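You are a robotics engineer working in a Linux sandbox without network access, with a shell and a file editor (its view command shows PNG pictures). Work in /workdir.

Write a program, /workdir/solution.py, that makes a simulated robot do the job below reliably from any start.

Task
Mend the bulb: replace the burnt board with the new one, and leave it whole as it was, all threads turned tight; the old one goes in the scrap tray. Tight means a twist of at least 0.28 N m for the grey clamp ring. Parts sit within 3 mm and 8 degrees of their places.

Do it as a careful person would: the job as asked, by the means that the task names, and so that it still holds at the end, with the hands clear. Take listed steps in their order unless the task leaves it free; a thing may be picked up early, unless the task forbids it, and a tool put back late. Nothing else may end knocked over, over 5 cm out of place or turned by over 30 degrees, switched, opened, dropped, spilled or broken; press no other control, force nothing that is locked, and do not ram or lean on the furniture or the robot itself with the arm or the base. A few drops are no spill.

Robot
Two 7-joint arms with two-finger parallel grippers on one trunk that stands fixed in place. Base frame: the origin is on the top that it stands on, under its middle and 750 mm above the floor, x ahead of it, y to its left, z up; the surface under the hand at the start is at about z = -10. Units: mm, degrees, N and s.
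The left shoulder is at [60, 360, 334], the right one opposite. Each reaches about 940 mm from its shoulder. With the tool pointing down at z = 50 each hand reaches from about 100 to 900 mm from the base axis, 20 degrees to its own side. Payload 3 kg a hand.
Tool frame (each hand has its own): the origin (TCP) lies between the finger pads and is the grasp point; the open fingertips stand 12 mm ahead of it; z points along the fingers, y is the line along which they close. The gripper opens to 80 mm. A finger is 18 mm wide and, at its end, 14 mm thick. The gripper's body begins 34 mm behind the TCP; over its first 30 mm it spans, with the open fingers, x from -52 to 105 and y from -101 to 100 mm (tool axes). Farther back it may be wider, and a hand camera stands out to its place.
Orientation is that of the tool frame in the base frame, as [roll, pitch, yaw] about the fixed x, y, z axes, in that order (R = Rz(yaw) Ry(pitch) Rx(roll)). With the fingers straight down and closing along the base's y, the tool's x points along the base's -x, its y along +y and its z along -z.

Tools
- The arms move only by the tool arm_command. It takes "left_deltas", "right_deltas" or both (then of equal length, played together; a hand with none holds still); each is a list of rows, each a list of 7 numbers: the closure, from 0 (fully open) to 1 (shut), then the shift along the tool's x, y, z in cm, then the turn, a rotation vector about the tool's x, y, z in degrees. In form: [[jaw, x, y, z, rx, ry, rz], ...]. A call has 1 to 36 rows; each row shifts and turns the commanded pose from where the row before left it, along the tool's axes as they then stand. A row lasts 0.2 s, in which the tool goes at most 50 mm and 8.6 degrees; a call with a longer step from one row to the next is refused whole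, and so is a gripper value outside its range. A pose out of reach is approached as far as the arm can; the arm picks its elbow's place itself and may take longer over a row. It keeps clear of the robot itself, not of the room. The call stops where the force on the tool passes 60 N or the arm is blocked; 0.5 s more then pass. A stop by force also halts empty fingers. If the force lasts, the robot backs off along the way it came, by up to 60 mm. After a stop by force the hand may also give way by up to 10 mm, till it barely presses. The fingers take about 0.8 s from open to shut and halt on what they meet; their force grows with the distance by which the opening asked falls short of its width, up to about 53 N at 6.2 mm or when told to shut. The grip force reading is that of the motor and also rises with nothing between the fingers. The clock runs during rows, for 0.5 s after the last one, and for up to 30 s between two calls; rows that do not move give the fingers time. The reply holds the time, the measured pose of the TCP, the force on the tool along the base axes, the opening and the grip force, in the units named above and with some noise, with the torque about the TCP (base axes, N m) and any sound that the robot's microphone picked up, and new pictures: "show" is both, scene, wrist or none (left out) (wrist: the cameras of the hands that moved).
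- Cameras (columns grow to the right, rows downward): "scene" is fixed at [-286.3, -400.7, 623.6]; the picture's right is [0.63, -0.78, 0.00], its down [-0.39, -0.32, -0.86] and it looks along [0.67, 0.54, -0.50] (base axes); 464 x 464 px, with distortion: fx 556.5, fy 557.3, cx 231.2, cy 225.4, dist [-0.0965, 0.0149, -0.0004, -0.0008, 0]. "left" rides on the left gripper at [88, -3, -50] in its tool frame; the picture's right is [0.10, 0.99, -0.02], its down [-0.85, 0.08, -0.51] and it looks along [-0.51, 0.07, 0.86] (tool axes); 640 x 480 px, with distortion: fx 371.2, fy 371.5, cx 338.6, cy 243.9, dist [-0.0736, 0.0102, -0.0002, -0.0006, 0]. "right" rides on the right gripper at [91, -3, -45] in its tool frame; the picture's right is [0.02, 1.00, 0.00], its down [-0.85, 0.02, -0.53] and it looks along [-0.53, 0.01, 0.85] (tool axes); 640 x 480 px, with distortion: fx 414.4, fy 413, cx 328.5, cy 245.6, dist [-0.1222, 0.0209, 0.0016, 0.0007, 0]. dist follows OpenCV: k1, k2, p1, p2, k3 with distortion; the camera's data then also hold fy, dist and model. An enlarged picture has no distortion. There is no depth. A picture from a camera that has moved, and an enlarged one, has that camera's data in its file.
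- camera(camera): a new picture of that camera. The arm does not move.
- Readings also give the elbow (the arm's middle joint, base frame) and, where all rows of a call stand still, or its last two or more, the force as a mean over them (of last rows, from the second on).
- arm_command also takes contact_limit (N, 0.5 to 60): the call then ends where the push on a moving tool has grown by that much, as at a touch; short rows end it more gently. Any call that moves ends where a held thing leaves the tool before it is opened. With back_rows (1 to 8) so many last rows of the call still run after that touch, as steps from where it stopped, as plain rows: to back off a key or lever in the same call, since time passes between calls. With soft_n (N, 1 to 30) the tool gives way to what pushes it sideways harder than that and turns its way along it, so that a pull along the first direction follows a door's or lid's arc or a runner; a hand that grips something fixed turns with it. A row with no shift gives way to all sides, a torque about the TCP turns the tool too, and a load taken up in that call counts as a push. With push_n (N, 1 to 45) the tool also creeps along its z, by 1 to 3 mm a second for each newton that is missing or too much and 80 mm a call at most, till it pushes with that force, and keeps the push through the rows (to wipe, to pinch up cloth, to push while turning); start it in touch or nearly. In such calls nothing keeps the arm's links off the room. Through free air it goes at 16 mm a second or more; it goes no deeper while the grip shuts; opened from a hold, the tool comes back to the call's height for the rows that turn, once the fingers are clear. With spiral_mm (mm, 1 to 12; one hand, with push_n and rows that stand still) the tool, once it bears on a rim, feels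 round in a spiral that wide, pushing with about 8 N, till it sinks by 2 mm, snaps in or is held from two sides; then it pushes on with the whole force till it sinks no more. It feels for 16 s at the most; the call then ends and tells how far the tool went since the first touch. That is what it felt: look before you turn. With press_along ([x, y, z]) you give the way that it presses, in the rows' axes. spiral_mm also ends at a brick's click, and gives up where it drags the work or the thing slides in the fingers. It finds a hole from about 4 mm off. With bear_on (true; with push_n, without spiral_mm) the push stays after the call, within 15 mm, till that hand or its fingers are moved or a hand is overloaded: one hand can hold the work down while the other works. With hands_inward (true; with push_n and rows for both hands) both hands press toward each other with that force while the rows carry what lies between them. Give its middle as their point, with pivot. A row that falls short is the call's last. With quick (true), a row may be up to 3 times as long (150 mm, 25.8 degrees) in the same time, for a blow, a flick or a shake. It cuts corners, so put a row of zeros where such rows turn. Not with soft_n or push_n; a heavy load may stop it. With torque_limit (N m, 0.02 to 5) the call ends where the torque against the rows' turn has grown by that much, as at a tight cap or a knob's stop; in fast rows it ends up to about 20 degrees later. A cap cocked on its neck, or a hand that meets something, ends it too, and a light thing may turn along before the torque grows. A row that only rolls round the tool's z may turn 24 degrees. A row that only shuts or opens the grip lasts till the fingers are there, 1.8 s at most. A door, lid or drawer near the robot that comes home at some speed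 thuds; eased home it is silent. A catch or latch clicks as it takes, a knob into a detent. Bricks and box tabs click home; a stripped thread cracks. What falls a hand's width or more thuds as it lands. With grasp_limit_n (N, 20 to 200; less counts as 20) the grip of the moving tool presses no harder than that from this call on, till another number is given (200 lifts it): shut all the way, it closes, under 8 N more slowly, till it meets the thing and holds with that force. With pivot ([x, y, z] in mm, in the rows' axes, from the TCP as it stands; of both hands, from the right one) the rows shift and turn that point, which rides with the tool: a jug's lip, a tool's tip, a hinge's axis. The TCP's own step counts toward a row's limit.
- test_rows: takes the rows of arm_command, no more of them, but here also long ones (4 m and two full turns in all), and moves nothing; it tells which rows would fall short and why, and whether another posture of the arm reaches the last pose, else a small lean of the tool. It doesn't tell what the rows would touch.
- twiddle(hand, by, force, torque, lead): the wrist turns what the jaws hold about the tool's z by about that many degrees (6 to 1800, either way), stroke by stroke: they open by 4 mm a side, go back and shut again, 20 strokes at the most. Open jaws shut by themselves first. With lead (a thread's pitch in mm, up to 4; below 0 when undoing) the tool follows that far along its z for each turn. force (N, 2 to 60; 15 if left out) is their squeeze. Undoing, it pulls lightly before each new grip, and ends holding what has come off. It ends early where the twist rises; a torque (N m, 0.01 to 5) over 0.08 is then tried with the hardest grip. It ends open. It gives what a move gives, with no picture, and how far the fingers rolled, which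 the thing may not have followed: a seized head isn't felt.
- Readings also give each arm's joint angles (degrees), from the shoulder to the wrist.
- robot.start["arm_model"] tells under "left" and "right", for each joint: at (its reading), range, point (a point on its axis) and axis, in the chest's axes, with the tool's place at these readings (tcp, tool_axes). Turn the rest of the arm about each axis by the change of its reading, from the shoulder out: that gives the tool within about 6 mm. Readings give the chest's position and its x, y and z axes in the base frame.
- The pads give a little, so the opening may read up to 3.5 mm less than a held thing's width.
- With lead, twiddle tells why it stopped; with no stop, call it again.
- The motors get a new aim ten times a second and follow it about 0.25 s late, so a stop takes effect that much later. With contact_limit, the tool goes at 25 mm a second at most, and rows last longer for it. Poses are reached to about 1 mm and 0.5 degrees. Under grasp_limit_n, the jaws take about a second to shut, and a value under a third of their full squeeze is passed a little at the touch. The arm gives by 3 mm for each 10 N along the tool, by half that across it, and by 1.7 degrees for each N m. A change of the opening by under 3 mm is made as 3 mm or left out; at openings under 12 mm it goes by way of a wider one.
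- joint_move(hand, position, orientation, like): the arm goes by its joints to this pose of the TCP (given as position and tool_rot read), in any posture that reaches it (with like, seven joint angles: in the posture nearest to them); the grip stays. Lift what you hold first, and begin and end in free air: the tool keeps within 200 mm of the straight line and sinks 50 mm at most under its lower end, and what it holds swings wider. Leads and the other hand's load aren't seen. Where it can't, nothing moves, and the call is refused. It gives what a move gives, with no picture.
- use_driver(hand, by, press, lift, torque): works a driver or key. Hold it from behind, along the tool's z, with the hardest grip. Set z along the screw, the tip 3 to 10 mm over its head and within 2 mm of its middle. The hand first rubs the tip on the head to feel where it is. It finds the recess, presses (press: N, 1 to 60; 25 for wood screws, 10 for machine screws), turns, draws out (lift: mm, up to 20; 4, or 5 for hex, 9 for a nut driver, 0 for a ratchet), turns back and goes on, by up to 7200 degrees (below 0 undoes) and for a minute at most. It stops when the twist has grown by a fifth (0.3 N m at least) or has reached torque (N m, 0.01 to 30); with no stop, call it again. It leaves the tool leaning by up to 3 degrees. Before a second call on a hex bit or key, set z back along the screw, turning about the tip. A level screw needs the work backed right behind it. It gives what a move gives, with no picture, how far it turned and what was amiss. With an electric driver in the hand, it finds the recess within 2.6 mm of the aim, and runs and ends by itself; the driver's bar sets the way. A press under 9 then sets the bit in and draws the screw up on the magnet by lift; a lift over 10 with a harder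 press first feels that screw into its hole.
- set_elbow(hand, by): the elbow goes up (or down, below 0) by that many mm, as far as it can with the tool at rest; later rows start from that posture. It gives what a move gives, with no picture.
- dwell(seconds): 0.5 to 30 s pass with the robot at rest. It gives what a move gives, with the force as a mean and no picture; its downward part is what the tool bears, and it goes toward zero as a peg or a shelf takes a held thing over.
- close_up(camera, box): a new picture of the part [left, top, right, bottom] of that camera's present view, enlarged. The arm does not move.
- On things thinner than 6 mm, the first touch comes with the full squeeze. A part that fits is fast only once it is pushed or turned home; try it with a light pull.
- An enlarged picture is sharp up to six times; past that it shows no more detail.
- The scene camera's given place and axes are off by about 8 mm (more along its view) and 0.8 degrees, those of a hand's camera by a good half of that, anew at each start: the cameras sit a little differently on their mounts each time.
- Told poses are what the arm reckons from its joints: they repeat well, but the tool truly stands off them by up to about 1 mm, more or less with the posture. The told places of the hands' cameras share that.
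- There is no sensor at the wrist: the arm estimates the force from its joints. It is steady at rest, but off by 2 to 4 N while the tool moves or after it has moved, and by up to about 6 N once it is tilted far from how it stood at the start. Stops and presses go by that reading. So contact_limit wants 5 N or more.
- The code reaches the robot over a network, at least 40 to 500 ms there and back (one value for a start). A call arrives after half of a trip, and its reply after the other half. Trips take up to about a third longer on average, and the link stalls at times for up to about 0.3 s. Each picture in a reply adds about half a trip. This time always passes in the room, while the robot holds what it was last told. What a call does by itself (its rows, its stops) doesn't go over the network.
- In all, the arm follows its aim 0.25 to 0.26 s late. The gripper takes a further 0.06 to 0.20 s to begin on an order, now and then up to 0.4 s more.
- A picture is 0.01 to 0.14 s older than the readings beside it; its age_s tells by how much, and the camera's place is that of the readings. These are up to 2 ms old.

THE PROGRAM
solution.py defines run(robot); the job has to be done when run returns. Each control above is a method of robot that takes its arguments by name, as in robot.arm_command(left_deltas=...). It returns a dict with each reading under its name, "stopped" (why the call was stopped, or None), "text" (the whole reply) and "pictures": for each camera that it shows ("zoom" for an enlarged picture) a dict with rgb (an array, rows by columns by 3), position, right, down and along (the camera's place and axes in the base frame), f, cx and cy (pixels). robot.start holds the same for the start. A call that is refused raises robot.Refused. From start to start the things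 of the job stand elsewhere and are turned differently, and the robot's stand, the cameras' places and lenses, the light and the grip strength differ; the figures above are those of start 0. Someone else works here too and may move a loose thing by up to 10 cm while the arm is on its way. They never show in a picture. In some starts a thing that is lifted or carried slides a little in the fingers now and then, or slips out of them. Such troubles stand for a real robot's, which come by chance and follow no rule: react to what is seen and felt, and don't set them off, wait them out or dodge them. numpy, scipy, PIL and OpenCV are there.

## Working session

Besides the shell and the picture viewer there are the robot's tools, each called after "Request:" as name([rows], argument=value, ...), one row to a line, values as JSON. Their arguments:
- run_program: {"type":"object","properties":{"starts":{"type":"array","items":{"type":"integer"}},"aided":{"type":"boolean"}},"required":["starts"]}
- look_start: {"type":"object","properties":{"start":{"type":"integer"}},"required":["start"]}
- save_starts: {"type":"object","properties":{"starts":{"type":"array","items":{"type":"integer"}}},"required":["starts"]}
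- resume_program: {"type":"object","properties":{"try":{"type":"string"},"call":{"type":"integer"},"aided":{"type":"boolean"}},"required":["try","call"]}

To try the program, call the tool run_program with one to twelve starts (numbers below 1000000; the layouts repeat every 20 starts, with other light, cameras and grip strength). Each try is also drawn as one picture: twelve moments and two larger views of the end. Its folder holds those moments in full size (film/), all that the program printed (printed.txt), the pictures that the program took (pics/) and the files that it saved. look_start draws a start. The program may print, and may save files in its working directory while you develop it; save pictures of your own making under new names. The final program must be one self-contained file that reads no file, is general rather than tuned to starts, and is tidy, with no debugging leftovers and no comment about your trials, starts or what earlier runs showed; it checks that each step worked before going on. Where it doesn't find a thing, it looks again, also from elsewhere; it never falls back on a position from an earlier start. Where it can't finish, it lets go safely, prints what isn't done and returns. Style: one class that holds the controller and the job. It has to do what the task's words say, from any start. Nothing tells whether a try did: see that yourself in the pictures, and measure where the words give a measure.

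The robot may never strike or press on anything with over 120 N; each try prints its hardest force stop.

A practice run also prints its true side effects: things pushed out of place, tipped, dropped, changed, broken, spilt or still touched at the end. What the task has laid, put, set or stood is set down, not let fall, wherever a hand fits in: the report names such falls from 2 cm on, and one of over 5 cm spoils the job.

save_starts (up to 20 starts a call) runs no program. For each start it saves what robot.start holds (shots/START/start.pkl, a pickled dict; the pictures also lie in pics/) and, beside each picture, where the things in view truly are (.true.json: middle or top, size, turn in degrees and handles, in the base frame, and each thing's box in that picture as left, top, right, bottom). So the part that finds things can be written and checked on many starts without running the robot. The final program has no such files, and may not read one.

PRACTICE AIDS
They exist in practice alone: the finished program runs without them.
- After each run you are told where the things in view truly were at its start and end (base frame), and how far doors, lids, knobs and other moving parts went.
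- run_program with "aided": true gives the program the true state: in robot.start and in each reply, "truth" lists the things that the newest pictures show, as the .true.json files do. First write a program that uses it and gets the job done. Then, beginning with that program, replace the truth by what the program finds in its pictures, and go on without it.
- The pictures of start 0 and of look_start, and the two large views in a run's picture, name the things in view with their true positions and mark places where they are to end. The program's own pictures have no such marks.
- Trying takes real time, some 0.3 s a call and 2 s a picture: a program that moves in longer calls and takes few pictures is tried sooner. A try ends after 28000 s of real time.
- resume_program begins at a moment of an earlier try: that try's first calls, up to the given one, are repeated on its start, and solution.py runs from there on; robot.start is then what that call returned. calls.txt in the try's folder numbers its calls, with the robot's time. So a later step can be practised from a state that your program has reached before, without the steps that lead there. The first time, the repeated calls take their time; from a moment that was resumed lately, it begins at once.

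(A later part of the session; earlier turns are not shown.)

View /workdir/pics/m.png

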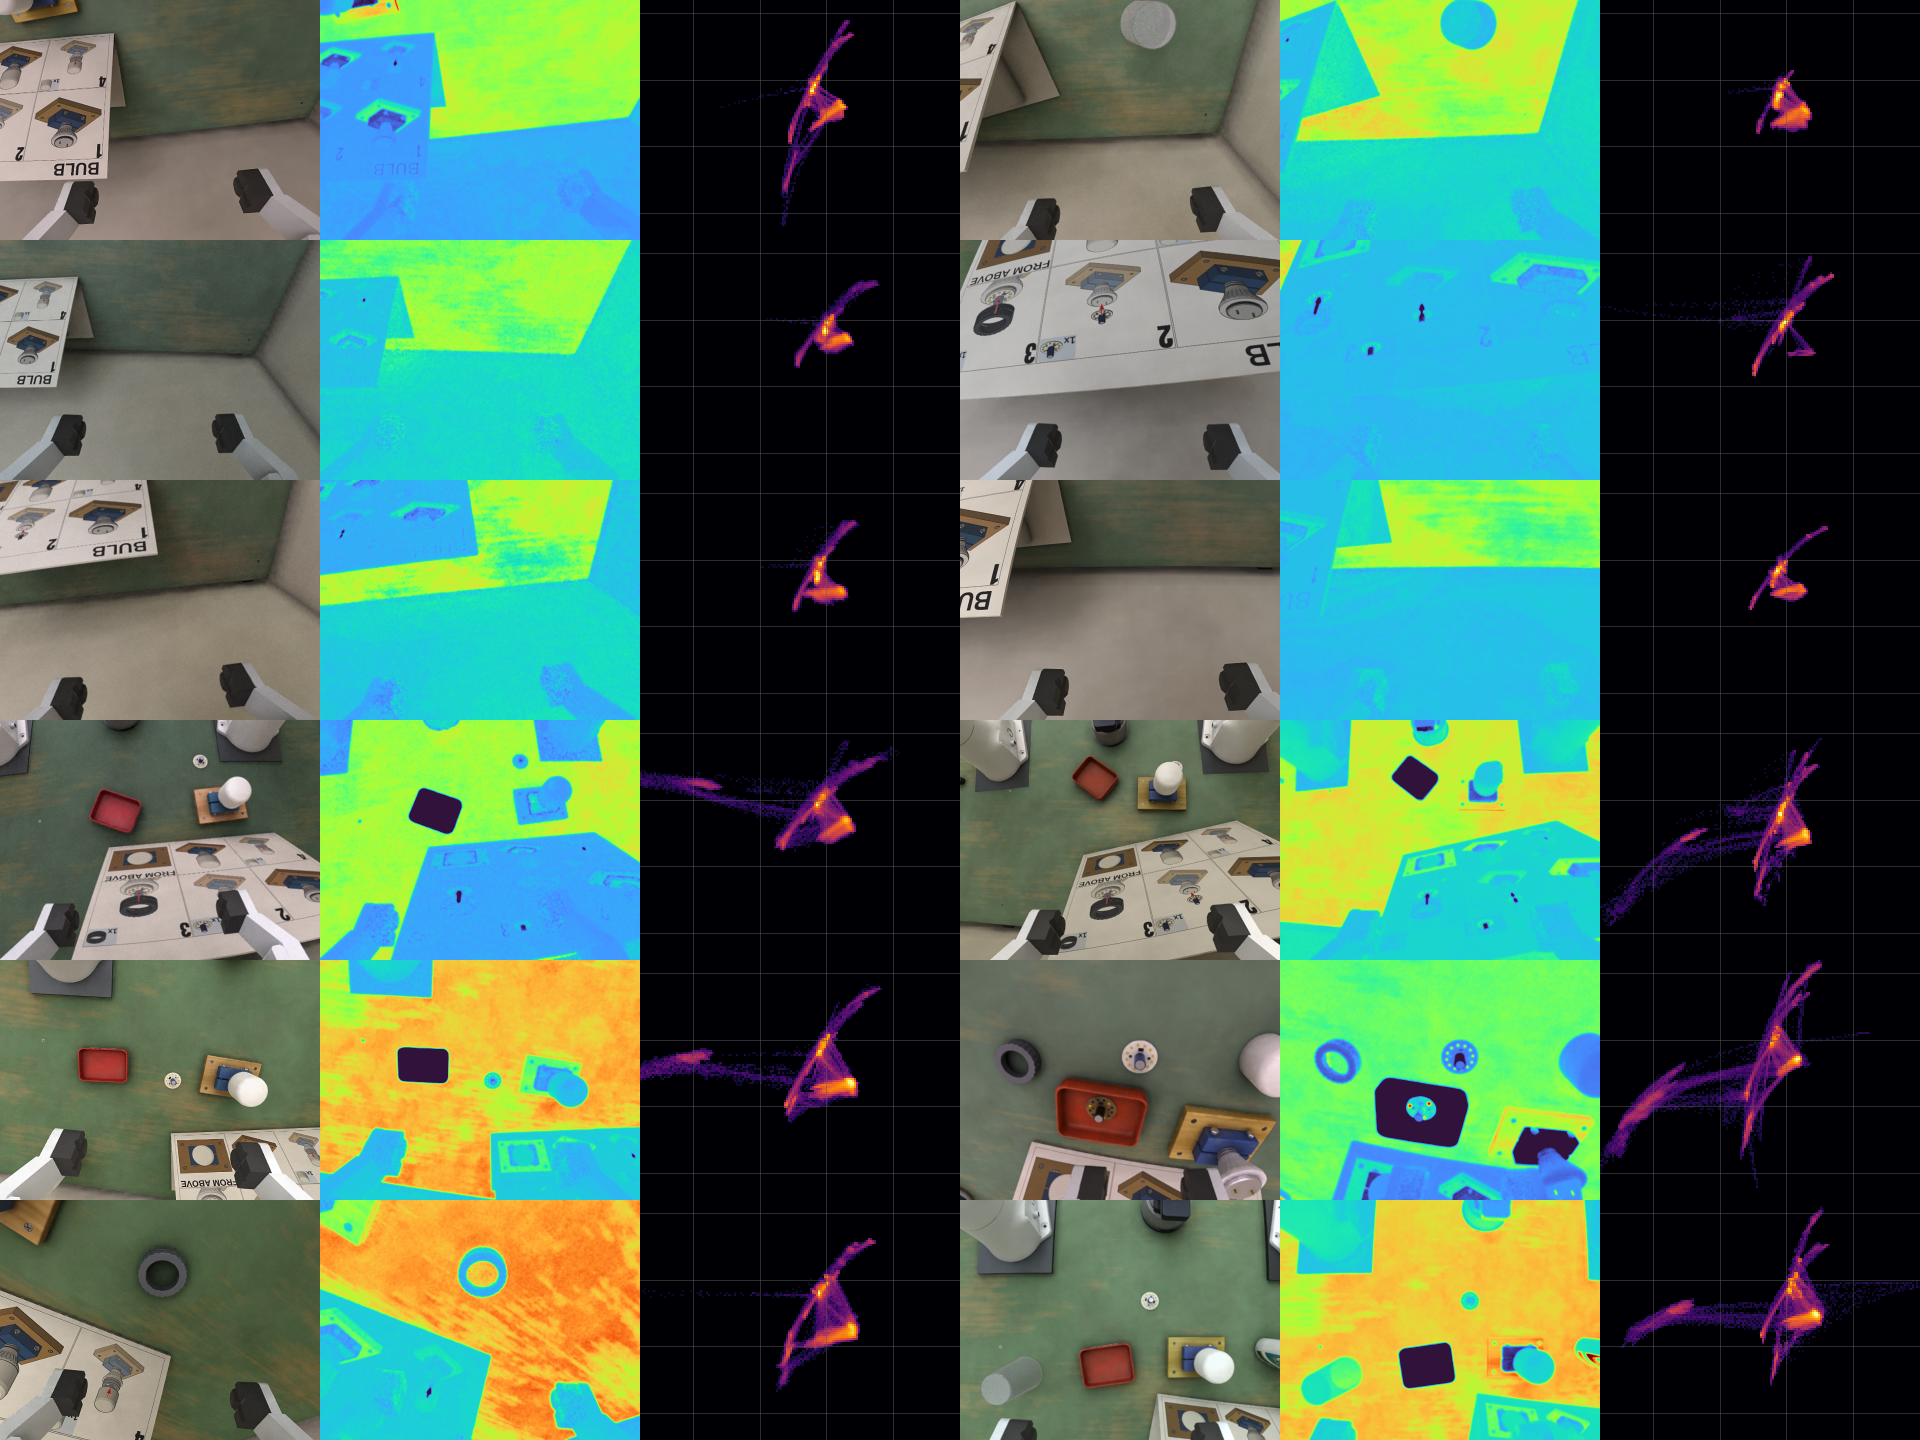

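```bash
cd /workdir; ls; ls dev runs shots | head -100; cat dev/base.py; cat dev/a1.py
```

```text
dev
pics
runs
shots
solution.py
start0
dev:
a1.py
base.py
cal0.py
e1.py
e2.py
e3.py
e4.py
e5.py
e6.py
e7.py
e8.py
e9.py
meas.py
mont.py
seg0.py
util.py

runs:
002_start1
004_start0
005_start0
006_start0
007_start0
008_start0
009_start0
010_start0
011_start0
012_start1
012_start2
012_start4
012_start9
013_start5

shots:
0
1
10
11
12
13
14
15
16
17
18
19
2
3
4
5
6
7
8
9
import numpy as np, cv2, pickle
from scipy.spatial.transform import Rotation as Rot

def down(yaw=0.0, tilt=0.0):
    """yaw 0: camera towards base -x; tilt>0 turns camera view toward straight down"""
    return Rot.from_euler('z', yaw, degrees=True).as_matrix() @ np.diag([-1., 1, -1]) @ Rot.from_euler('y', tilt, degrees=True).as_matrix()

class B:
    def __init__(s, robot):
        s.r = robot; s.last = robot.start
        s.jaw = {h: (0.0 if s.last[h+'_grip_width']>78 else 1.0 if s.last[h+'_grip_force']>5 else 1-s.last[h+'_grip_width']/80) for h in ('left','right')}
        s.n = 0
    def pose(s, h):
        return np.array(s.last[h+'_position'], float), Rot.from_euler('xyz', s.last[h+'_tool_rot'], degrees=True).as_matrix()
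    def rep(s, h, tag=''):
        l = s.last
        known=('clock','left_','right_','chest','pictures','right joints','left joints')
        extra=[t for t in l['text'].split('\n') if not t.startswith(known)]
        print(tag, 't', l['clock'], l[h+'_position'], l[h+'_tool_rot'], 'F', l[h+'_contact_force'], 'M', l[h+'_moment'], 'w', l[h+'_grip_width'], l[h+'_grip_force'], 'STOP' if l['stopped'] else '', [e[:90] for e in extra])
    def rows(s, h, rows, **kw):
        for i in range(0, len(rows), 36):
            s.last = s.r.arm_command(**{h+'_deltas': [[float(v) for v in r] for r in rows[i:i+36]]}, **kw)
            s.jaw[h]=rows[i:i+36][-1][0]
            if s.last['stopped']: break
        return s.last
    def plan(s, h, p, R=None, jaw=None, step=45, astep=8):
        p0, R0 = s.pose(h)
        if R is None: R = R0
        if jaw is None: jaw = s.jaw[h]
        d = np.array(p, float) - p0
        rv = Rot.from_matrix(R0.T @ R).as_rotvec(degrees=True)
        n = int(max(1, np.ceil(np.linalg.norm(d)/step), np.ceil(np.linalg.norm(rv)/astep)))
        rows = []
        for i in range(n):
            Ri = R0 @ Rot.from_rotvec(rv*i/n, degrees=True).as_matrix()
            rows.append([jaw, *(Ri.T @ d/n/10), *(rv/n)])
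        return rows
    def move(s, h, p, R=None, jaw=None, step=45, astep=8, **kw):
        s.rows(h, s.plan(h,p,R,jaw,step,astep), **kw)
        s.rep(h, f'move {np.round(p,1)}')
        return s.last
    def grip(s, h, jaw, n=1, **kw):
        s.rows(h, [[jaw,0,0,0,0,0,0]]*n, **kw); s.rep(h, f'grip {jaw}')
    def call(s, name, **kw):
        s.last = getattr(s.r, name)(**kw); s.rep(kw.get('hand','right'), f'{name} {kw}')
        return s.last
    def pic(s, cam, name=None):
        r = s.r.camera(camera=cam); p = r['pictures'][cam]
        if 'truth' in r: s.truth = r['truth']
        s.save(p, name, r); return p
    def save(s,p,name,r):
        s.n+=1
        if name:
            pickle.dump(dict(p, truth=r.get('truth'), pose={h:s.pose(h) for h in ('left','right')}), open(name+'.pkl','wb'))
            cv2.imwrite(name+'.png', p['rgb'][:,:,::-1])
    def zoom(s, cam, box, name=None):
        r = s.r.close_up(camera=cam, box=[int(v) for v in box]); p = r['pictures']['zoom']
        if 'truth' in r: s.truth = r['truth']
        s.save(p, name, r); return p
    def zoom_at(s, cam, p, X, rad, name=None):
        u = project(p, X); d = (np.array(X)-p['position'])@p['along']; r = max(rad*p['f']/d, 40)
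        return s.zoom(cam, [max(0,u[0]-r), max(0,u[1]-r), min(640,u[0]+r), min(480,u[1]+r)], name)

def project(p, X):
    X = np.asarray(X, float) - p['position']
    z = X @ p['along']; x = X @ p['right']/z; y = X @ p['down']/z
    if 'dist' in p and p['dist'] is not None:
        k1,k2,p1,p2,k3 = p['dist']; r2 = x*x+y*y; g = 1+k1*r2+k2*r2**2+k3*r2**3
        x, y = x*g+2*p1*x*y+p2*(r2+2*x*x), y*g+p1*(r2+2*y*y)+2*p2*x*y
    return np.stack([p['f']*x+p['cx'], p.get('fy',p['f'])*y+p['cy']], -1)

def thing(truth, name):
    t = truth['things'] if isinstance(truth, dict) else truth
    for x in t:
        if name in x['name']: return x
from scipy import ndimage as ndi
class A(B):
    def __init__(s, robot):
        super().__init__(robot); s.h='right'; s.T={}; s.upd(robot.start); s.cmd={h:s.pose(h) for h in ('left','right')}
        s.k=0
    def upd(s,r):
        for t in r.get('truth') or []:
            if 'centre' in t: s.T[t['name']]=t
    def t(s,n):
        for k,v in s.T.items():
            if n in k: return v
    def c(s,n): return np.array(s.t(n)['centre'])
    def rows(s,h,rows,free=False,**kw):
        for i in range(0,len(rows),36):
            ch=[[float(v) for v in r] for r in rows[i:i+36]]
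            p0,R0=s.cmd[h]; p,R=p0,R0
            for r in ch: p=p+R@np.array(r[1:4])*10; R=R@Rot.from_rotvec(r[4:],degrees=True).as_matrix()
            s.last=s.r.arm_command(**{h+'_deltas':ch},**kw); s.jaw[h]=ch[-1][0]
            m,Rm=s.pose(h)
            if s.last['stopped']:
                d=p-p0
                if "row's line" in s.last['stopped'] and d@d>0: s.cmd[h]=(p0+d*((m-p0)@d)/(d@d),R)
                else: s.cmd[h]=(m,Rm)
                break
            s.cmd[h]=(p,R)
            if free and np.linalg.norm(m-p)>4: print('RESYNC',m-p); s.cmd[h]=(m,Rm)
        return s.last
    def plan(s,h,p,R=None,jaw=None,step=45,astep=8):
        keep=s.pose; s.pose=lambda h:s.cmd[h]
        r=B.plan(s,h,p,R,jaw,step,astep); s.pose=keep; return r
    def go(s,p,R=None,jaw=None,step=45,h=None,**kw):
        h=h or s.h
        r=s.plan(h,p,R,jaw,step)
        if not kw: r=r+[[r[-1][0],0,0,0,0,0,0]]
        s.rows(h,r,free=not kw,**kw); s.rep(h,f'go {np.round(p,1)} e={np.round(s.pose(h)[0]-s.cmd[h][0],1)}')
        return s.last
    def snap(s,name,X=None,rad=30):
        r=s.r.camera(camera=s.h); p=r['pictures'][s.h]; s.upd(r); s.keep(p,name,r)
        if X is not None:
            u=project(p,X); d=(np.array(X)-p['position'])@p['along']; k=max(rad*p['f']/d,54)
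            box=[max(0,u[0]-k),max(0,u[1]-k*.75),min(640,u[0]+k),min(480,u[1]+k*.75)]
            r=s.r.close_up(camera=s.h,box=[int(v) for v in box]); s.keep(r['pictures']['zoom'],name+'_z',r)
    def keep(s,p,name,r):
        s.k+=1
        pickle.dump(dict(p,truth=dict(s.T),pose=s.pose(s.h),width=s.last[s.h+'_grip_width'],q=s.last[s.h+'_joint angles']),open(f'{s.k:02d}_{name}.pkl','wb'))
    def held(s,n,name,rad=36):
        p,R=s.pose(s.h); s.snap(name,p+R@[3,0,22],rad)
        t=s.t(n); print('HELD',name,np.round(R.T@(np.array(t['centre'])-p),1),'tilt',t['tilt'],'yaw',round((t['yaw']-s.last[s.h+'_tool_rot'][2])%360,1),'w',s.last[s.h+'_grip_width'])
        if np.linalg.norm(np.array(t['centre'])-p)>30:
            s.go([p[0],p[1],300],down(30,30)); s.snap('lost'); raise RuntimeError('LOST '+str(s.t(n)))
        return np.array(t['centre'])-p
    def hmap(s,skip=()):
        X,Y=np.meshgrid(np.arange(-100,800,5.),np.arange(-600,700,5.),indexing='ij'); H=np.full(X.shape,s.zt)
        def box(c,sx,sy,yaw,top):
            a=np.radians(yaw); u=(X-c[0])*np.cos(a)+(Y-c[1])*np.sin(a); v=-(X-c[0])*np.sin(a)+(Y-c[1])*np.cos(a)
            m=(abs(u)<sx/2)&(abs(v)<sy/2); H[m]=np.maximum(H,top(v) if callable(top) else top)[m]
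        for k,t in s.T.items():
            if any(n in k for n in skip): continue
            top=t['foot_top_z'][1]
            if k=='leaflet': top=lambda v,t=t:np.minimum(t['foot_top_z'][1],(v+t['size'][1]/2)*2.2+s.zt)
            box(t['centre'],t['size'][0],t['size'][1],t['yaw'],top)
        box([0,0],170,120,0,300); box([30,360],280,230,0,400); box([30,-360],280,230,0,400)
        if 'bulb' not in skip:
            box(s.ax,130,90,s.byaw,s.zt+14); box(s.ax,70,62,s.byaw,s.zt+115)
        s.X,s.Y,s.H,s.D=X,Y,H,{}
    def clear(s,p,yaw,w=80):
        P=[(x,y,-34) for x in(-50,0,35) for y in np.linspace(-101,101,7)]+[(x,y,-34) for x in (70,120) for y in(-28,28)]+[(x,y,5) for x in(-10,10) for y in(-w/2-20,w/2+20)]+[(0,0,5)]
        W=np.array(P)@down(yaw).T+p; o=1e9
        for q in W:
            l=int((q[2]-5)//5)
            if l not in s.D: s.D[l]=ndi.distance_transform_edt(s.H<=max(l*5,s.zt+3))*5
            o=min(o,s.D[l][int(round((q[0]+100)/5)),int(round((q[1]+600)/5))])
        return o
    def best(s,p,pref=30,w=80):
        return max(range(-30,211,10),key=lambda a:min(s.clear(p,a,w),45)-0.05*abs(a-pref))
    def spot(s,dz):
        b=None
        for x in range(170,460,20):
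            for y in range(-200,400,20):
                r=np.hypot(x-60,y+360)
                if r<320 or r>700 or np.hypot(x-s.c('new board')[0],y-s.c('new board')[1])<100: continue
                for a in(0,30,60,90):
                    v=min(s.clear(np.array([x,y,s.zt+dz]),a),40)-0.05*np.hypot(x-s.ax[0],y-s.ax[1])-0.02*abs(a-30)
                    if b is None or v>b[0]: b=(v,x,y,a)
        return b[1:]
    def F(s): return np.array(s.last[s.h+'_contact_force'])
    def put(s,x,y,a,z,jaw):
        s.go([x,y,s.zc],down(a)); s.go([x,y,z+12]); s.go([x,y,z-10],step=3,contact_limit=6); s.grip(s.h,jaw); s.go([x,y,s.zc],jaw=jaw)
    def job(s):
        h=s.h; d=s.t('dome'); s.ax=np.array(d['centre'][:2]); s.byaw=d['yaw']; zf,ztop=d['foot_top_z']; s.zt=s.t('leaflet')['foot_top_z'][0]
        k=(ztop-s.zt)/134; x,y=s.ax; s.zc=zf+75
        print('SCALE',k,'zt',s.zt)
        p=s.pose('left')[0]; s.go([p[0],p[1],420],h='left'); s.go([330,500,450],h='left')
        p=s.pose(h)[0]; s.go([p[0],p[1],400])
        for i,(px,py,yaw,tilt) in enumerate([(440,-150,0,42),(290,-150,0,25),(290,50,0,25),(440,60,0,42),(440,250,0,42),(290,230,0,25)]):
            s.go([px,py,380],down(yaw,tilt)); s.snap(f'ov{i}')
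        for i,(yaw,tilt) in enumerate([(0,32),(90,32),(90,0),(30,0),(-30,0)]):
            R=down(yaw,tilt); s.go(np.array([x,y,zf])-R@(np.array([88,0,-46])+np.array([-.55,0,.83])*(300 if tilt else 260)),R); s.snap(f'mid{i}')
        s.hmap(('dome','bulb','ring','burnt')); a0=s.best(np.array([x,y,zf+17]))
        print('CLEAR',[(a,round(s.clear(np.array([x,y,zf+17]),a))) for a in range(-30,211,15)])
        s.go([x,y,ztop+45],down(a0)); s.snap('dome',[x,y,ztop-20],50)
        s.go([x,y,ztop-20],step=15); s.grip(h,1.0,grasp_limit_n=40)
        for i in range(10):
            s.rows(h,[[1,0,0,-0.15,0,0,0]]); s.rep(h,'pull')
            if 'pop' in s.last['text']: break
        s.go([x,y,zf+60],step=10); s.go([x,y,s.zc]); o=s.held('dome','dome_a',45)
        s.hmap(('dome',)); dx,dy,da=s.spot(28)
        s.go([dx,dy,s.zc],down(da)); o=s.held('dome','dome_b',45)
        s.put(dx,dy,da,s.zt+24.5*k-o[2],0)
        s.go([x,y,s.zc],down(a0)); s.snap('ring',[x,y,zf+12],42)
        s.hmap(('bulb','ring','burnt'))
        lo=max(range(-30,91,10),key=lambda a:min(45,*[s.clear(np.array([x,y,zf+17]),b) for b in range(a,a+121,10)])-0.03*abs(a))
        s.go([x,y,zf+50],down(lo),jaw=0.1); s.go([x,y,zf+17],step=5,contact_limit=8)
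        for i in range(10):
            s.rows(h,[[1,0,0,0,0,0,0]]+[[1,0,0,-0.15*20/360,0,0,-20]]*6,grasp_limit_n=200); s.rep(h,'undo')
            if i>=4:
                z0=s.pose(h)[0][2]; s.rows(h,[[1,0,0,-0.3,0,0,0]]); s.rep(h,'try')
                if s.pose(h)[0][2]-z0>1.7: break
                s.rows(h,[[1,0,0,0.3,0,0,0]])
            s.rows(h,[[0.2,0,0,0,0,0,0]]+[[0.2,0,0,0,0,0,24]]*5)
        print('UNDONE after',(i+1)*120)
        s.go([x,y,zf+50],step=8); s.go([x,y,s.zc]); s.held('ring','ring_a')
        s.hmap(('ring',)); rx,ry,ra=s.spot(17)
        s.go([rx,ry,s.zc],down(ra)); o=s.held('ring','ring_b'); s.put(rx,ry,ra,s.zt+8.5*k-o[2],0)
        ab=s.byaw+90
        s.go([x,y,s.zc],down(ab)); s.go([x,y,zf+50],jaw=0.6); s.snap('old',[x,y,zf+10],40)
        s.go([x,y,zf+27*k+0.5],step=5,contact_limit=8); s.grip(h,1.0); s.held('burnt','old_a',30)
        s.go([x,y,zf+50],step=6); s.go([x,y,s.zc]); s.held('burnt','old_b',30)
        s.hmap(('tray','burnt')); c=s.c('tray'); ta=s.best(np.array([c[0],c[1],s.zt+26]),w=25)
        s.go([c[0],c[1],s.zc],down(ta)); o=s.held('burnt','old_c',30); c=s.c('tray')
        s.put(c[0],c[1],ta,s.zt+4+11*k-o[2],0.7); s.snap('tray')
        for a in (ab+60,ab): 
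            s.go([x,y,s.zc],down(a)); s.go([x,y,zf+40]); s.snap('pins',[x,y,zf+8],40); s.go([x,y,s.zc])
        for i in range(3):
            c=s.c('new board'); s.hmap(('new board',)); pref=(s.t('new board')['yaw']+90+30)%180-30
            na=s.best(np.array([c[0],c[1],s.zt+22]),pref,w=32); print('NEW',pref,na,s.clear(np.array([c[0],c[1],s.zt+22]),na,32))
            s.go([c[0],c[1],s.zc],down(na),jaw=0.55); s.snap('new_hi'); s.go([c[0],c[1],s.zt+50]); s.snap('new_lo',[c[0],c[1],s.zt+6],32)
            if np.linalg.norm(s.c('new board')-c)<2: break
            print('MOVED'); s.go([c[0],c[1],s.zc])
        s.go([c[0],c[1],s.zt+22*k+0.5],step=5,contact_limit=8); s.grip(h,1.0)
        if s.last[h+'_grip_width']<5: s.go([c[0],c[1],300],down(30,30)); s.snap('lost'); raise RuntimeError('EMPTY')
        s.held('new board','new_a',30); s.go([c[0],c[1],s.zc])
        a=(na+s.byaw-s.t('new board')['yaw']+40)%180-40
        s.go([x,y,s.zc],down(a)); s.go([x,y,zf+45],step=15); o=s.held('new board','new_b',30)
        o=o*(np.linalg.norm(o[:2])>1.3)
        s.go([x-o[0],y-o[1],zf+43],step=5); s.go([x-o[0],y-o[1],zf+20],step=1.5,contact_limit=6); o=s.held('new board','new_c',30); print('SEAT',s.t('new board'))
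        s.grip(h,0.6); s.go([x,y,zf+50]); s.snap('new_in',[x,y,zf+10],40); s.go([x,y,s.zc],jaw=0)
        s.go([rx,ry,s.zc],down(ra)); s.snap('ring_hi'); c=s.c('ring'); s.go([c[0],c[1],s.zc]); s.go([c[0],c[1],s.zt+50]); s.snap('ring_lo',c,42)
        s.go([c[0],c[1],s.zt+17],step=5,contact_limit=8); s.grip(h,1.0); s.held('ring','ring_c'); s.go([c[0],c[1],s.zc])
        s.go([x,y,s.zc],down(lo+120)); s.go([x,y,zf+50],step=15); o=s.held('ring','ring_d'); o=o*(np.linalg.norm(o[:2])>1.3)
        s.go([x-o[0],y-o[1],zf+45]); s.go([x-o[0],y-o[1],zf+10],step=2,contact_limit=6); s.held('ring','ring_e'); print('RINGON',s.t('ring'))
        s.rows(h,[[1,0,0,0.1,0,0,0]])
        for i in range(12):
            s.grip(h,1.0,grasp_limit_n=25)
            s.rows(h,[[1,0,0,0.15*12/360,0,0,12]]*10,torque_limit=0.35); s.rep(h,'do')
            if s.last['stopped']: break
            s.rows(h,[[0.2,0,0,0,0,0,0]]+[[0.2,0,0,0,0,0,-24]]*5)
        s.snap('ring_f'); print('RUNDOWN',i,s.t('ring'))
        s.grip(h,0.2); s.go([x,y,zf+17],down(lo+60)); s.grip(h,1.0,grasp_limit_n=200)
        for i in range(25):
            s.rows(h,[[1,0,0,0,0,0,1.5]]); s.rep(h,'tight')
            if s.last[h+'_moment'][2]>0.65: break
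        s.grip(h,0); s.go([x,y,zf+50]); s.snap('ring_g',[x,y,zf+12],42); print('TIGHT',s.t('ring'),s.byaw); s.go([x,y,s.zc])
        s.go([dx,dy,s.zc],down(da)); s.snap('dome_hi'); c=s.c('dome'); s.go([c[0],c[1],s.zc]); s.go([c[0],c[1],s.zt+85]); s.snap('dome_lo',c,50)
        s.go([c[0],c[1],s.zt+49*k-20],step=15); s.grip(h,1.0,grasp_limit_n=35); s.held('dome','dome_c',45); s.go([c[0],c[1],s.zc])
        s.go([x,y,s.zc],down(a0)); o=s.held('dome','dome_d',45); o=o*(np.linalg.norm(o[:2])>1.3)
        s.go([x-o[0],y-o[1],zf+65]); s.go([x-o[0],y-o[1],zf+15],step=3,contact_limit=6); s.held('dome','dome_e',45)
        s.grip(h,0); s.go([x,y,ztop+25]); s.snap('dome_f'); print('DOMEON',s.t('dome')); s.grip(h,0.85); s.go([x,y,ztop+5],step=2,contact_limit=6)
        for i in range(14):
            F=s.F(); dl=s.cmd[h][1].T@np.array([F[0]*.01,F[1]*.01,-0.15])
            s.rows(h,[[0.85,*dl,0,0,0]]); s.rep(h,'push')
            if 'snap' in s.last['text'] or s.F()[2]>52: break
        print('PUSH',s.F(),'snap' in s.last['text'])
        s.go([x,y,ztop+40],step=10); s.go([x,y,330],jaw=0); s.snap('end'); print('END',s.t('dome'),d)

def run(robot):
    import sys,io,contextlib,traceback
    f=open('log.txt','w')
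    with contextlib.redirect_stdout(f):
        try: A(robot).job()
        except Exception: traceback.print_exc(file=f); err=traceback.format_exc()[-200:]
        else: err='ok'
    f.close(); print(err)
```

```bash
cd /workdir/dev; cat util.py cal0.py meas.py seg0.py mont.py
```

```text
import pickle,glob,numpy as np,cv2,sys,os
sys.path.insert(0,'/workdir/dev')
from mont import mont
np.set_printoptions(precision=2,suppress=True,linewidth=200)
def load(pat):
    o=[]
    for f in sorted(glob.glob('/workdir/runs/'+pat+'.pkl')):
        p=pickle.load(open(f,'rb')); p['name']='/'.join(f.split('/')[-2:])[:-4]; o.append(p)
    return o
def show(ps,cols=5,w=384):
    ims=[]
    for p in ps:
        im=cv2.resize(np.ascontiguousarray(p['rgb'][:,:,::-1]),(w,w*3//4),interpolation=cv2.INTER_AREA); cv2.putText(im,p.get('name',''),(3,12),0,0.42,(0,255,255),1); ims.append(im)
    mont(ims,'/workdir/pics/m.png',cols,w)
if __name__=='__main__':
    show(sum([load(a) for a in sys.argv[3:]],[]),int(sys.argv[1]),int(sys.argv[2]))
from util import *
from scipy.optimize import least_squares
from scipy.spatial.transform import Rotation as Rot
import itertools,time
def K(p): return np.array([[p['f'],0,p['cx']],[0,p.get('fy',p['f']),p['cy']],[0,0,1.]])
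def rays(p,uv):
    n=cv2.undistortPoints(np.asarray(uv,float).reshape(-1,1,2),K(p),np.asarray(p.get('dist',np.zeros(5)),float)).reshape(-1,2)
    r=np.c_[n,np.ones(len(n))]; return r/np.linalg.norm(r,axis=1,keepdims=True)
def axes(p): return np.stack([p['right'],p['down'],p['along']],1)
def feats(p):
    g=cv2.createCLAHE(2,(4,4)).apply(cv2.cvtColor(p['rgb'],cv2.COLOR_RGB2GRAY))
    k,d=cv2.SIFT_create(1200,contrastThreshold=0.02,enable_precise_upscale=True).detectAndCompute(g,None)
    p['rays']=rays(p,[x.pt for x in k]); p['desc']=np.sqrt(d/d.sum(1,keepdims=True))
def epi(a,b,ca,cb):
    t=cb-ca; t=t/np.linalg.norm(t,axis=-1,keepdims=True); na=np.cross(t,a); nb=np.cross(t,b)
    return (na*b).sum(-1)/np.sqrt((na*na).sum(-1)+(nb*nb).sum(-1))
def calib(ps,st=0.3,sr=0.04):
    for p in ps:
        if 'rays' not in p: feats(p)
    M=[]
    for i,j in itertools.combinations(range(len(ps)),2):
        a,b=ps[i],ps[j]
        if np.linalg.norm(a['position']-b['position'])<30: continue
        m=[(x.queryIdx,x.trainIdx) for x,y in cv2.BFMatcher().knnMatch(a['desc'],b['desc'],k=2) if x.distance<0.78*y.distance]
        if len(m)<8: continue
        m=np.array(m); ra,rb=a['rays'][m[:,0]],b['rays'][m[:,1]]
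        ok=(abs(epi(ra@axes(a).T,rb@axes(b).T,a['position'],b['position']))<0.05)&(np.linalg.norm(ra-rb,axis=1)>0.01)
        if ok.sum()>=8: M+= [(i,j,*x,*y) for x,y in list(zip(ra[ok],rb[ok]))[::max(1,ok.sum()//80)]]
    M=np.array(M); I,J=M[:,0].astype(int),M[:,1].astype(int)
    A=np.array([axes(p) for p in ps]); C=np.array([p['position'] for p in ps]); n=len(ps)
    def res(x,s):
        v=x[6:].reshape(n,6)
        R=A@Rot.from_rotvec(x[3:6]*0.5+v[:,3:]*sr,degrees=True).as_matrix(); c=C+np.einsum('nij,nj->ni',A,x[:3]*5+v[:,:3]*st)
        e=epi(np.einsum('nij,nj->ni',R[I],M[:,2:5]),np.einsum('nij,nj->ni',R[J],M[:,5:8]),c[I],c[J])
        res.e=e
        return np.r_[np.sign(e)*np.sqrt(np.log1p((e/s)**2)),x]
    x=np.zeros(6+6*n)
    for s in (0.01,0.003,0.0012): o=least_squares(res,x,args=(s,),max_nfev=12); x=o.x
    cov=np.linalg.inv(o.jac.T@o.jac); sc=np.array([5,5,5,.5,.5,.5])
    return x[:6]*sc,np.sqrt(np.diag(cov))[:6]*sc,len(M),np.median(abs(res.e))*380,x[6:].reshape(n,6).std(0)
if __name__=='__main__':
  for s in (1,2,4,9):
    ps=[p for p in load(f'012_start{s}/*') if not p['name'].endswith('_z')]
    for nm,sel in (('first12',ps[:12]),('mid',ps[6:12]),('rest',ps[12:32])):
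        t=time.time(); print(s,nm,*calib(sel),round(time.time()-t,1))
from cal0 import *
from base import project
def loadcal(run):
    ps=load(f'{run}/*'); f=f'/workdir/runs/{run}/cal.npy'
    if os.path.exists(f): x=np.load(f)
    else: x=calib([p for p in ps if not p['name'].endswith('_z')][:12])[0]; np.save(f,x)
    for p in ps:
        A=axes(p); p['position']=p['position']+A@x[:3]; p['right'],p['down'],p['along']=(A@Rot.from_rotvec(x[3:],degrees=True).as_matrix()).T
    return ps
def yellow(p,lo=0.35):
    f=cv2.GaussianBlur(p['rgb'].astype(np.float32),(0,0),1)+8
    y=np.log(np.minimum(f[...,0],f[...,1])/f[...,2]); return y
def tri(obs):
    A=np.zeros((3,3)); b=np.zeros(3)
    for c,d in obs: M=np.eye(3)-np.outer(d,d); A+=M; b+=M@c
    X=np.linalg.solve(A,b); return X,[round(np.linalg.norm(np.cross(X-c,d)),2) for c,d in obs]
if __name__=='__main__':
  for s in (1,2,4,9):
    ps=loadcal(f'012_start{s}'); T=ps[0]['truth']['white bulb dome']; c=np.array(T['centre']); zf=T['foot_top_z'][0]; a=np.radians(T['yaw'])
    print('==',s,T,ps[0]['truth']['leaflet']['foot_top_z'][0])
    P=[]
    for sg in (1,-1):
        obs=[]
        for p in ps:
            if p['name'].endswith('pins_z'):
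                n,l,st,ce=cv2.connectedComponentsWithStats((yellow(p)>0.5).astype(np.uint8))
                u=project(p,[c[0]+sg*10.5*np.cos(a),c[1]+sg*10.5*np.sin(a),zf+10]); d=np.linalg.norm(ce-u,axis=1)+1e3*(st[:,4]<50); i=d.argmin()
                obs.append((p['position'],axes(p)@rays(p,ce[i])[0]))
        X,e=tri(obs); P.append(X); print(X,e)
    d=P[0]-P[1]; print('mid',(P[0]+P[1])/2,'sep',np.linalg.norm(d),'yaw',np.degrees(np.arctan2(d[1],d[0])))
    for p in ps:
        if p['name'].endswith(('new_lo_z','new_a_z','new_b_z','new_c_z','new_in_z')):
            t=p['truth']['new board']; c=np.array([*t['centre'][:2],t['foot_top_z'][0]+2.])
            n,l,st,ce=cv2.connectedComponentsWithStats((yellow(p)>0.6).astype(np.uint8)); ce=ce[(st[:,4]>80)&(st[:,4]<1500)]
            k=T['size'][0]/58
            def pts(x):
                an=np.radians(x[3]+15+30*np.arange(12)); return project(p,x[:3]+15*k*np.c_[np.cos(an),np.sin(an),0*an])
            x=np.r_[c,t['yaw']]
            if len(ce)<5: continue
            for th in (25,8,2.5):
                D=np.linalg.norm(pts(x)[:,None]-ce,axis=2); j=D.argmin(1); ok=D.min(1)<th
                if ok.sum()<3: break
                o=least_squares(lambda x:(pts(x)[ok]-ce[j[ok]]).ravel(),x,loss='soft_l1'); x=o.x
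            print(p['name'],ok.sum(),x,'true',c,t['yaw'],'rms',o.fun.std().round(2),'tool',p['pose'][1].T@(x[:3]-p['pose'][0]))
from util import *
ps=[]
for s in (2,4,7,9,13,14): 
    d=pickle.load(open(f'../shots/{s}/start.pkl','rb')); p=d['pictures']['left']; p['name']=str(s); ps.append(p)
ps+=load('012_start1/04*')+load('012_start4/04*')+load('012_start9/02*')+load('012_start2/37*')+load('012_start9/*ring_hi')+load('004_start0/ov0')
ims=[]
for p in ps:
    L=np.log(cv2.GaussianBlur(p['rgb'].astype(np.float32),(0,0),1.2)+4)
    a=L[...,1]-L[...,0]; b=L[...,1]-L[...,2]
    H=np.histogram2d(b.ravel(),a.ravel(),bins=(120,160),range=((-.6,1.2),(-1.4,1)))[0]
    h=cv2.applyColorMap((np.log1p(H)/np.log1p(H.max())*255).astype(np.uint8),cv2.COLORMAP_INFERNO); h=cv2.resize(h,(640,480),interpolation=0)
    for v in (-1,-.5,0,.5,1): cv2.line(h,(int((v+1.4)/2.4*640),0),(int((v+1.4)/2.4*640),480),(90,90,90)); cv2.line(h,(0,int((v+.6)/1.8*480)),(640,int((v+.6)/1.8*480)),(90,90,90))
    g=cv2.applyColorMap(np.clip((a+b+0.3)/1.2*255,0,255).astype(np.uint8),cv2.COLORMAP_TURBO)
    ims+=[p['rgb'][:,:,::-1],g,h]
mont(ims,'../pics/m.png',6,320)
import sys,cv2,numpy as np,os
def mont(files,out,cols=3,w=640):
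    ims=[]
    for f in files:
        im=cv2.imread(f) if isinstance(f,str) else f
        im=cv2.resize(im,(w,w*3//4),interpolation=cv2.INTER_AREA)
        if isinstance(f,str): cv2.putText(im,'/'.join(f.split('/')[-2:])[-40:],(5,15),0,0.5,(0,255,255),1)
        ims.append(im)
    while len(ims)%cols: ims.append(ims[0]*0)
    cv2.imwrite(out,np.vstack([np.hstack(ims[i:i+cols]) for i in range(0,len(ims),cols)]))
if __name__=='__main__':
    mont(sys.argv[3:],'/workdir/pics/m.png',int(sys.argv[1]),int(sys.argv[2]))
```

```bash
cd /workdir/dev; python3 util.py 5 384 '012_start2/0*' '012_start2/1*' '012_start2/2[0-5]*'; ls ../runs/012_start2
```

```text
01_ov0.pkl
02_ov1.pkl
03_ov2.pkl
04_ov3.pkl
05_ov4.pkl
06_ov5.pkl
07_mid0.pkl
08_mid1.pkl
09_mid2.pkl
10_mid3.pkl
11_mid4.pkl
12_dome.pkl
13_dome_z.pkl
14_dome_a.pkl
15_dome_a_z.pkl
16_dome_b.pkl
17_dome_b_z.pkl
18_ring.pkl
19_ring_z.pkl
20_ring_a.pkl
21_ring_a_z.pkl
22_ring_b.pkl
23_ring_b_z.pkl
24_old.pkl
25_old_z.pkl
26_old_a.pkl
27_old_a_z.pkl
28_old_b.pkl
29_old_b_z.pkl
30_old_c.pkl
31_old_c_z.pkl
32_tray.pkl
33_pins.pkl
34_pins_z.pkl
35_pins.pkl
36_pins_z.pkl
37_new_hi.pkl
38_new_lo.pkl
39_new_lo_z.pkl
40_new_hi.pkl
41_new_lo.pkl
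42_new_lo_z.pkl
43_new_a.pkl
44_new_a_z.pkl
45_new_b.pkl
46_new_b_z.pkl
47_new_c.pkl
48_new_c_z.pkl
49_new_in.pkl
50_new_in_z.pkl
51_ring_hi.pkl
52_ring_lo.pkl
53_ring_lo_z.pkl
54_ring_c.pkl
55_ring_c_z.pkl
56_ring_d.pkl
57_ring_d_z.pkl
58_ring_e.pkl
59_ring_e_z.pkl
60_ring_f.pkl
61_ring_g.pkl
62_ring_g_z.pkl
63_dome_hi.pkl
64_dome_lo.pkl
65_dome_lo_z.pkl
66_dome_c.pkl
67_dome_c_z.pkl
68_dome_d.pkl
69_dome_d_z.pkl
70_dome_e.pkl
71_dome_e_z.pkl
72_dome_f.pkl
73_end.pkl
cal.npy
calls.txt
film
film.png
log.txt
pics
printed.txt
solution.py
```

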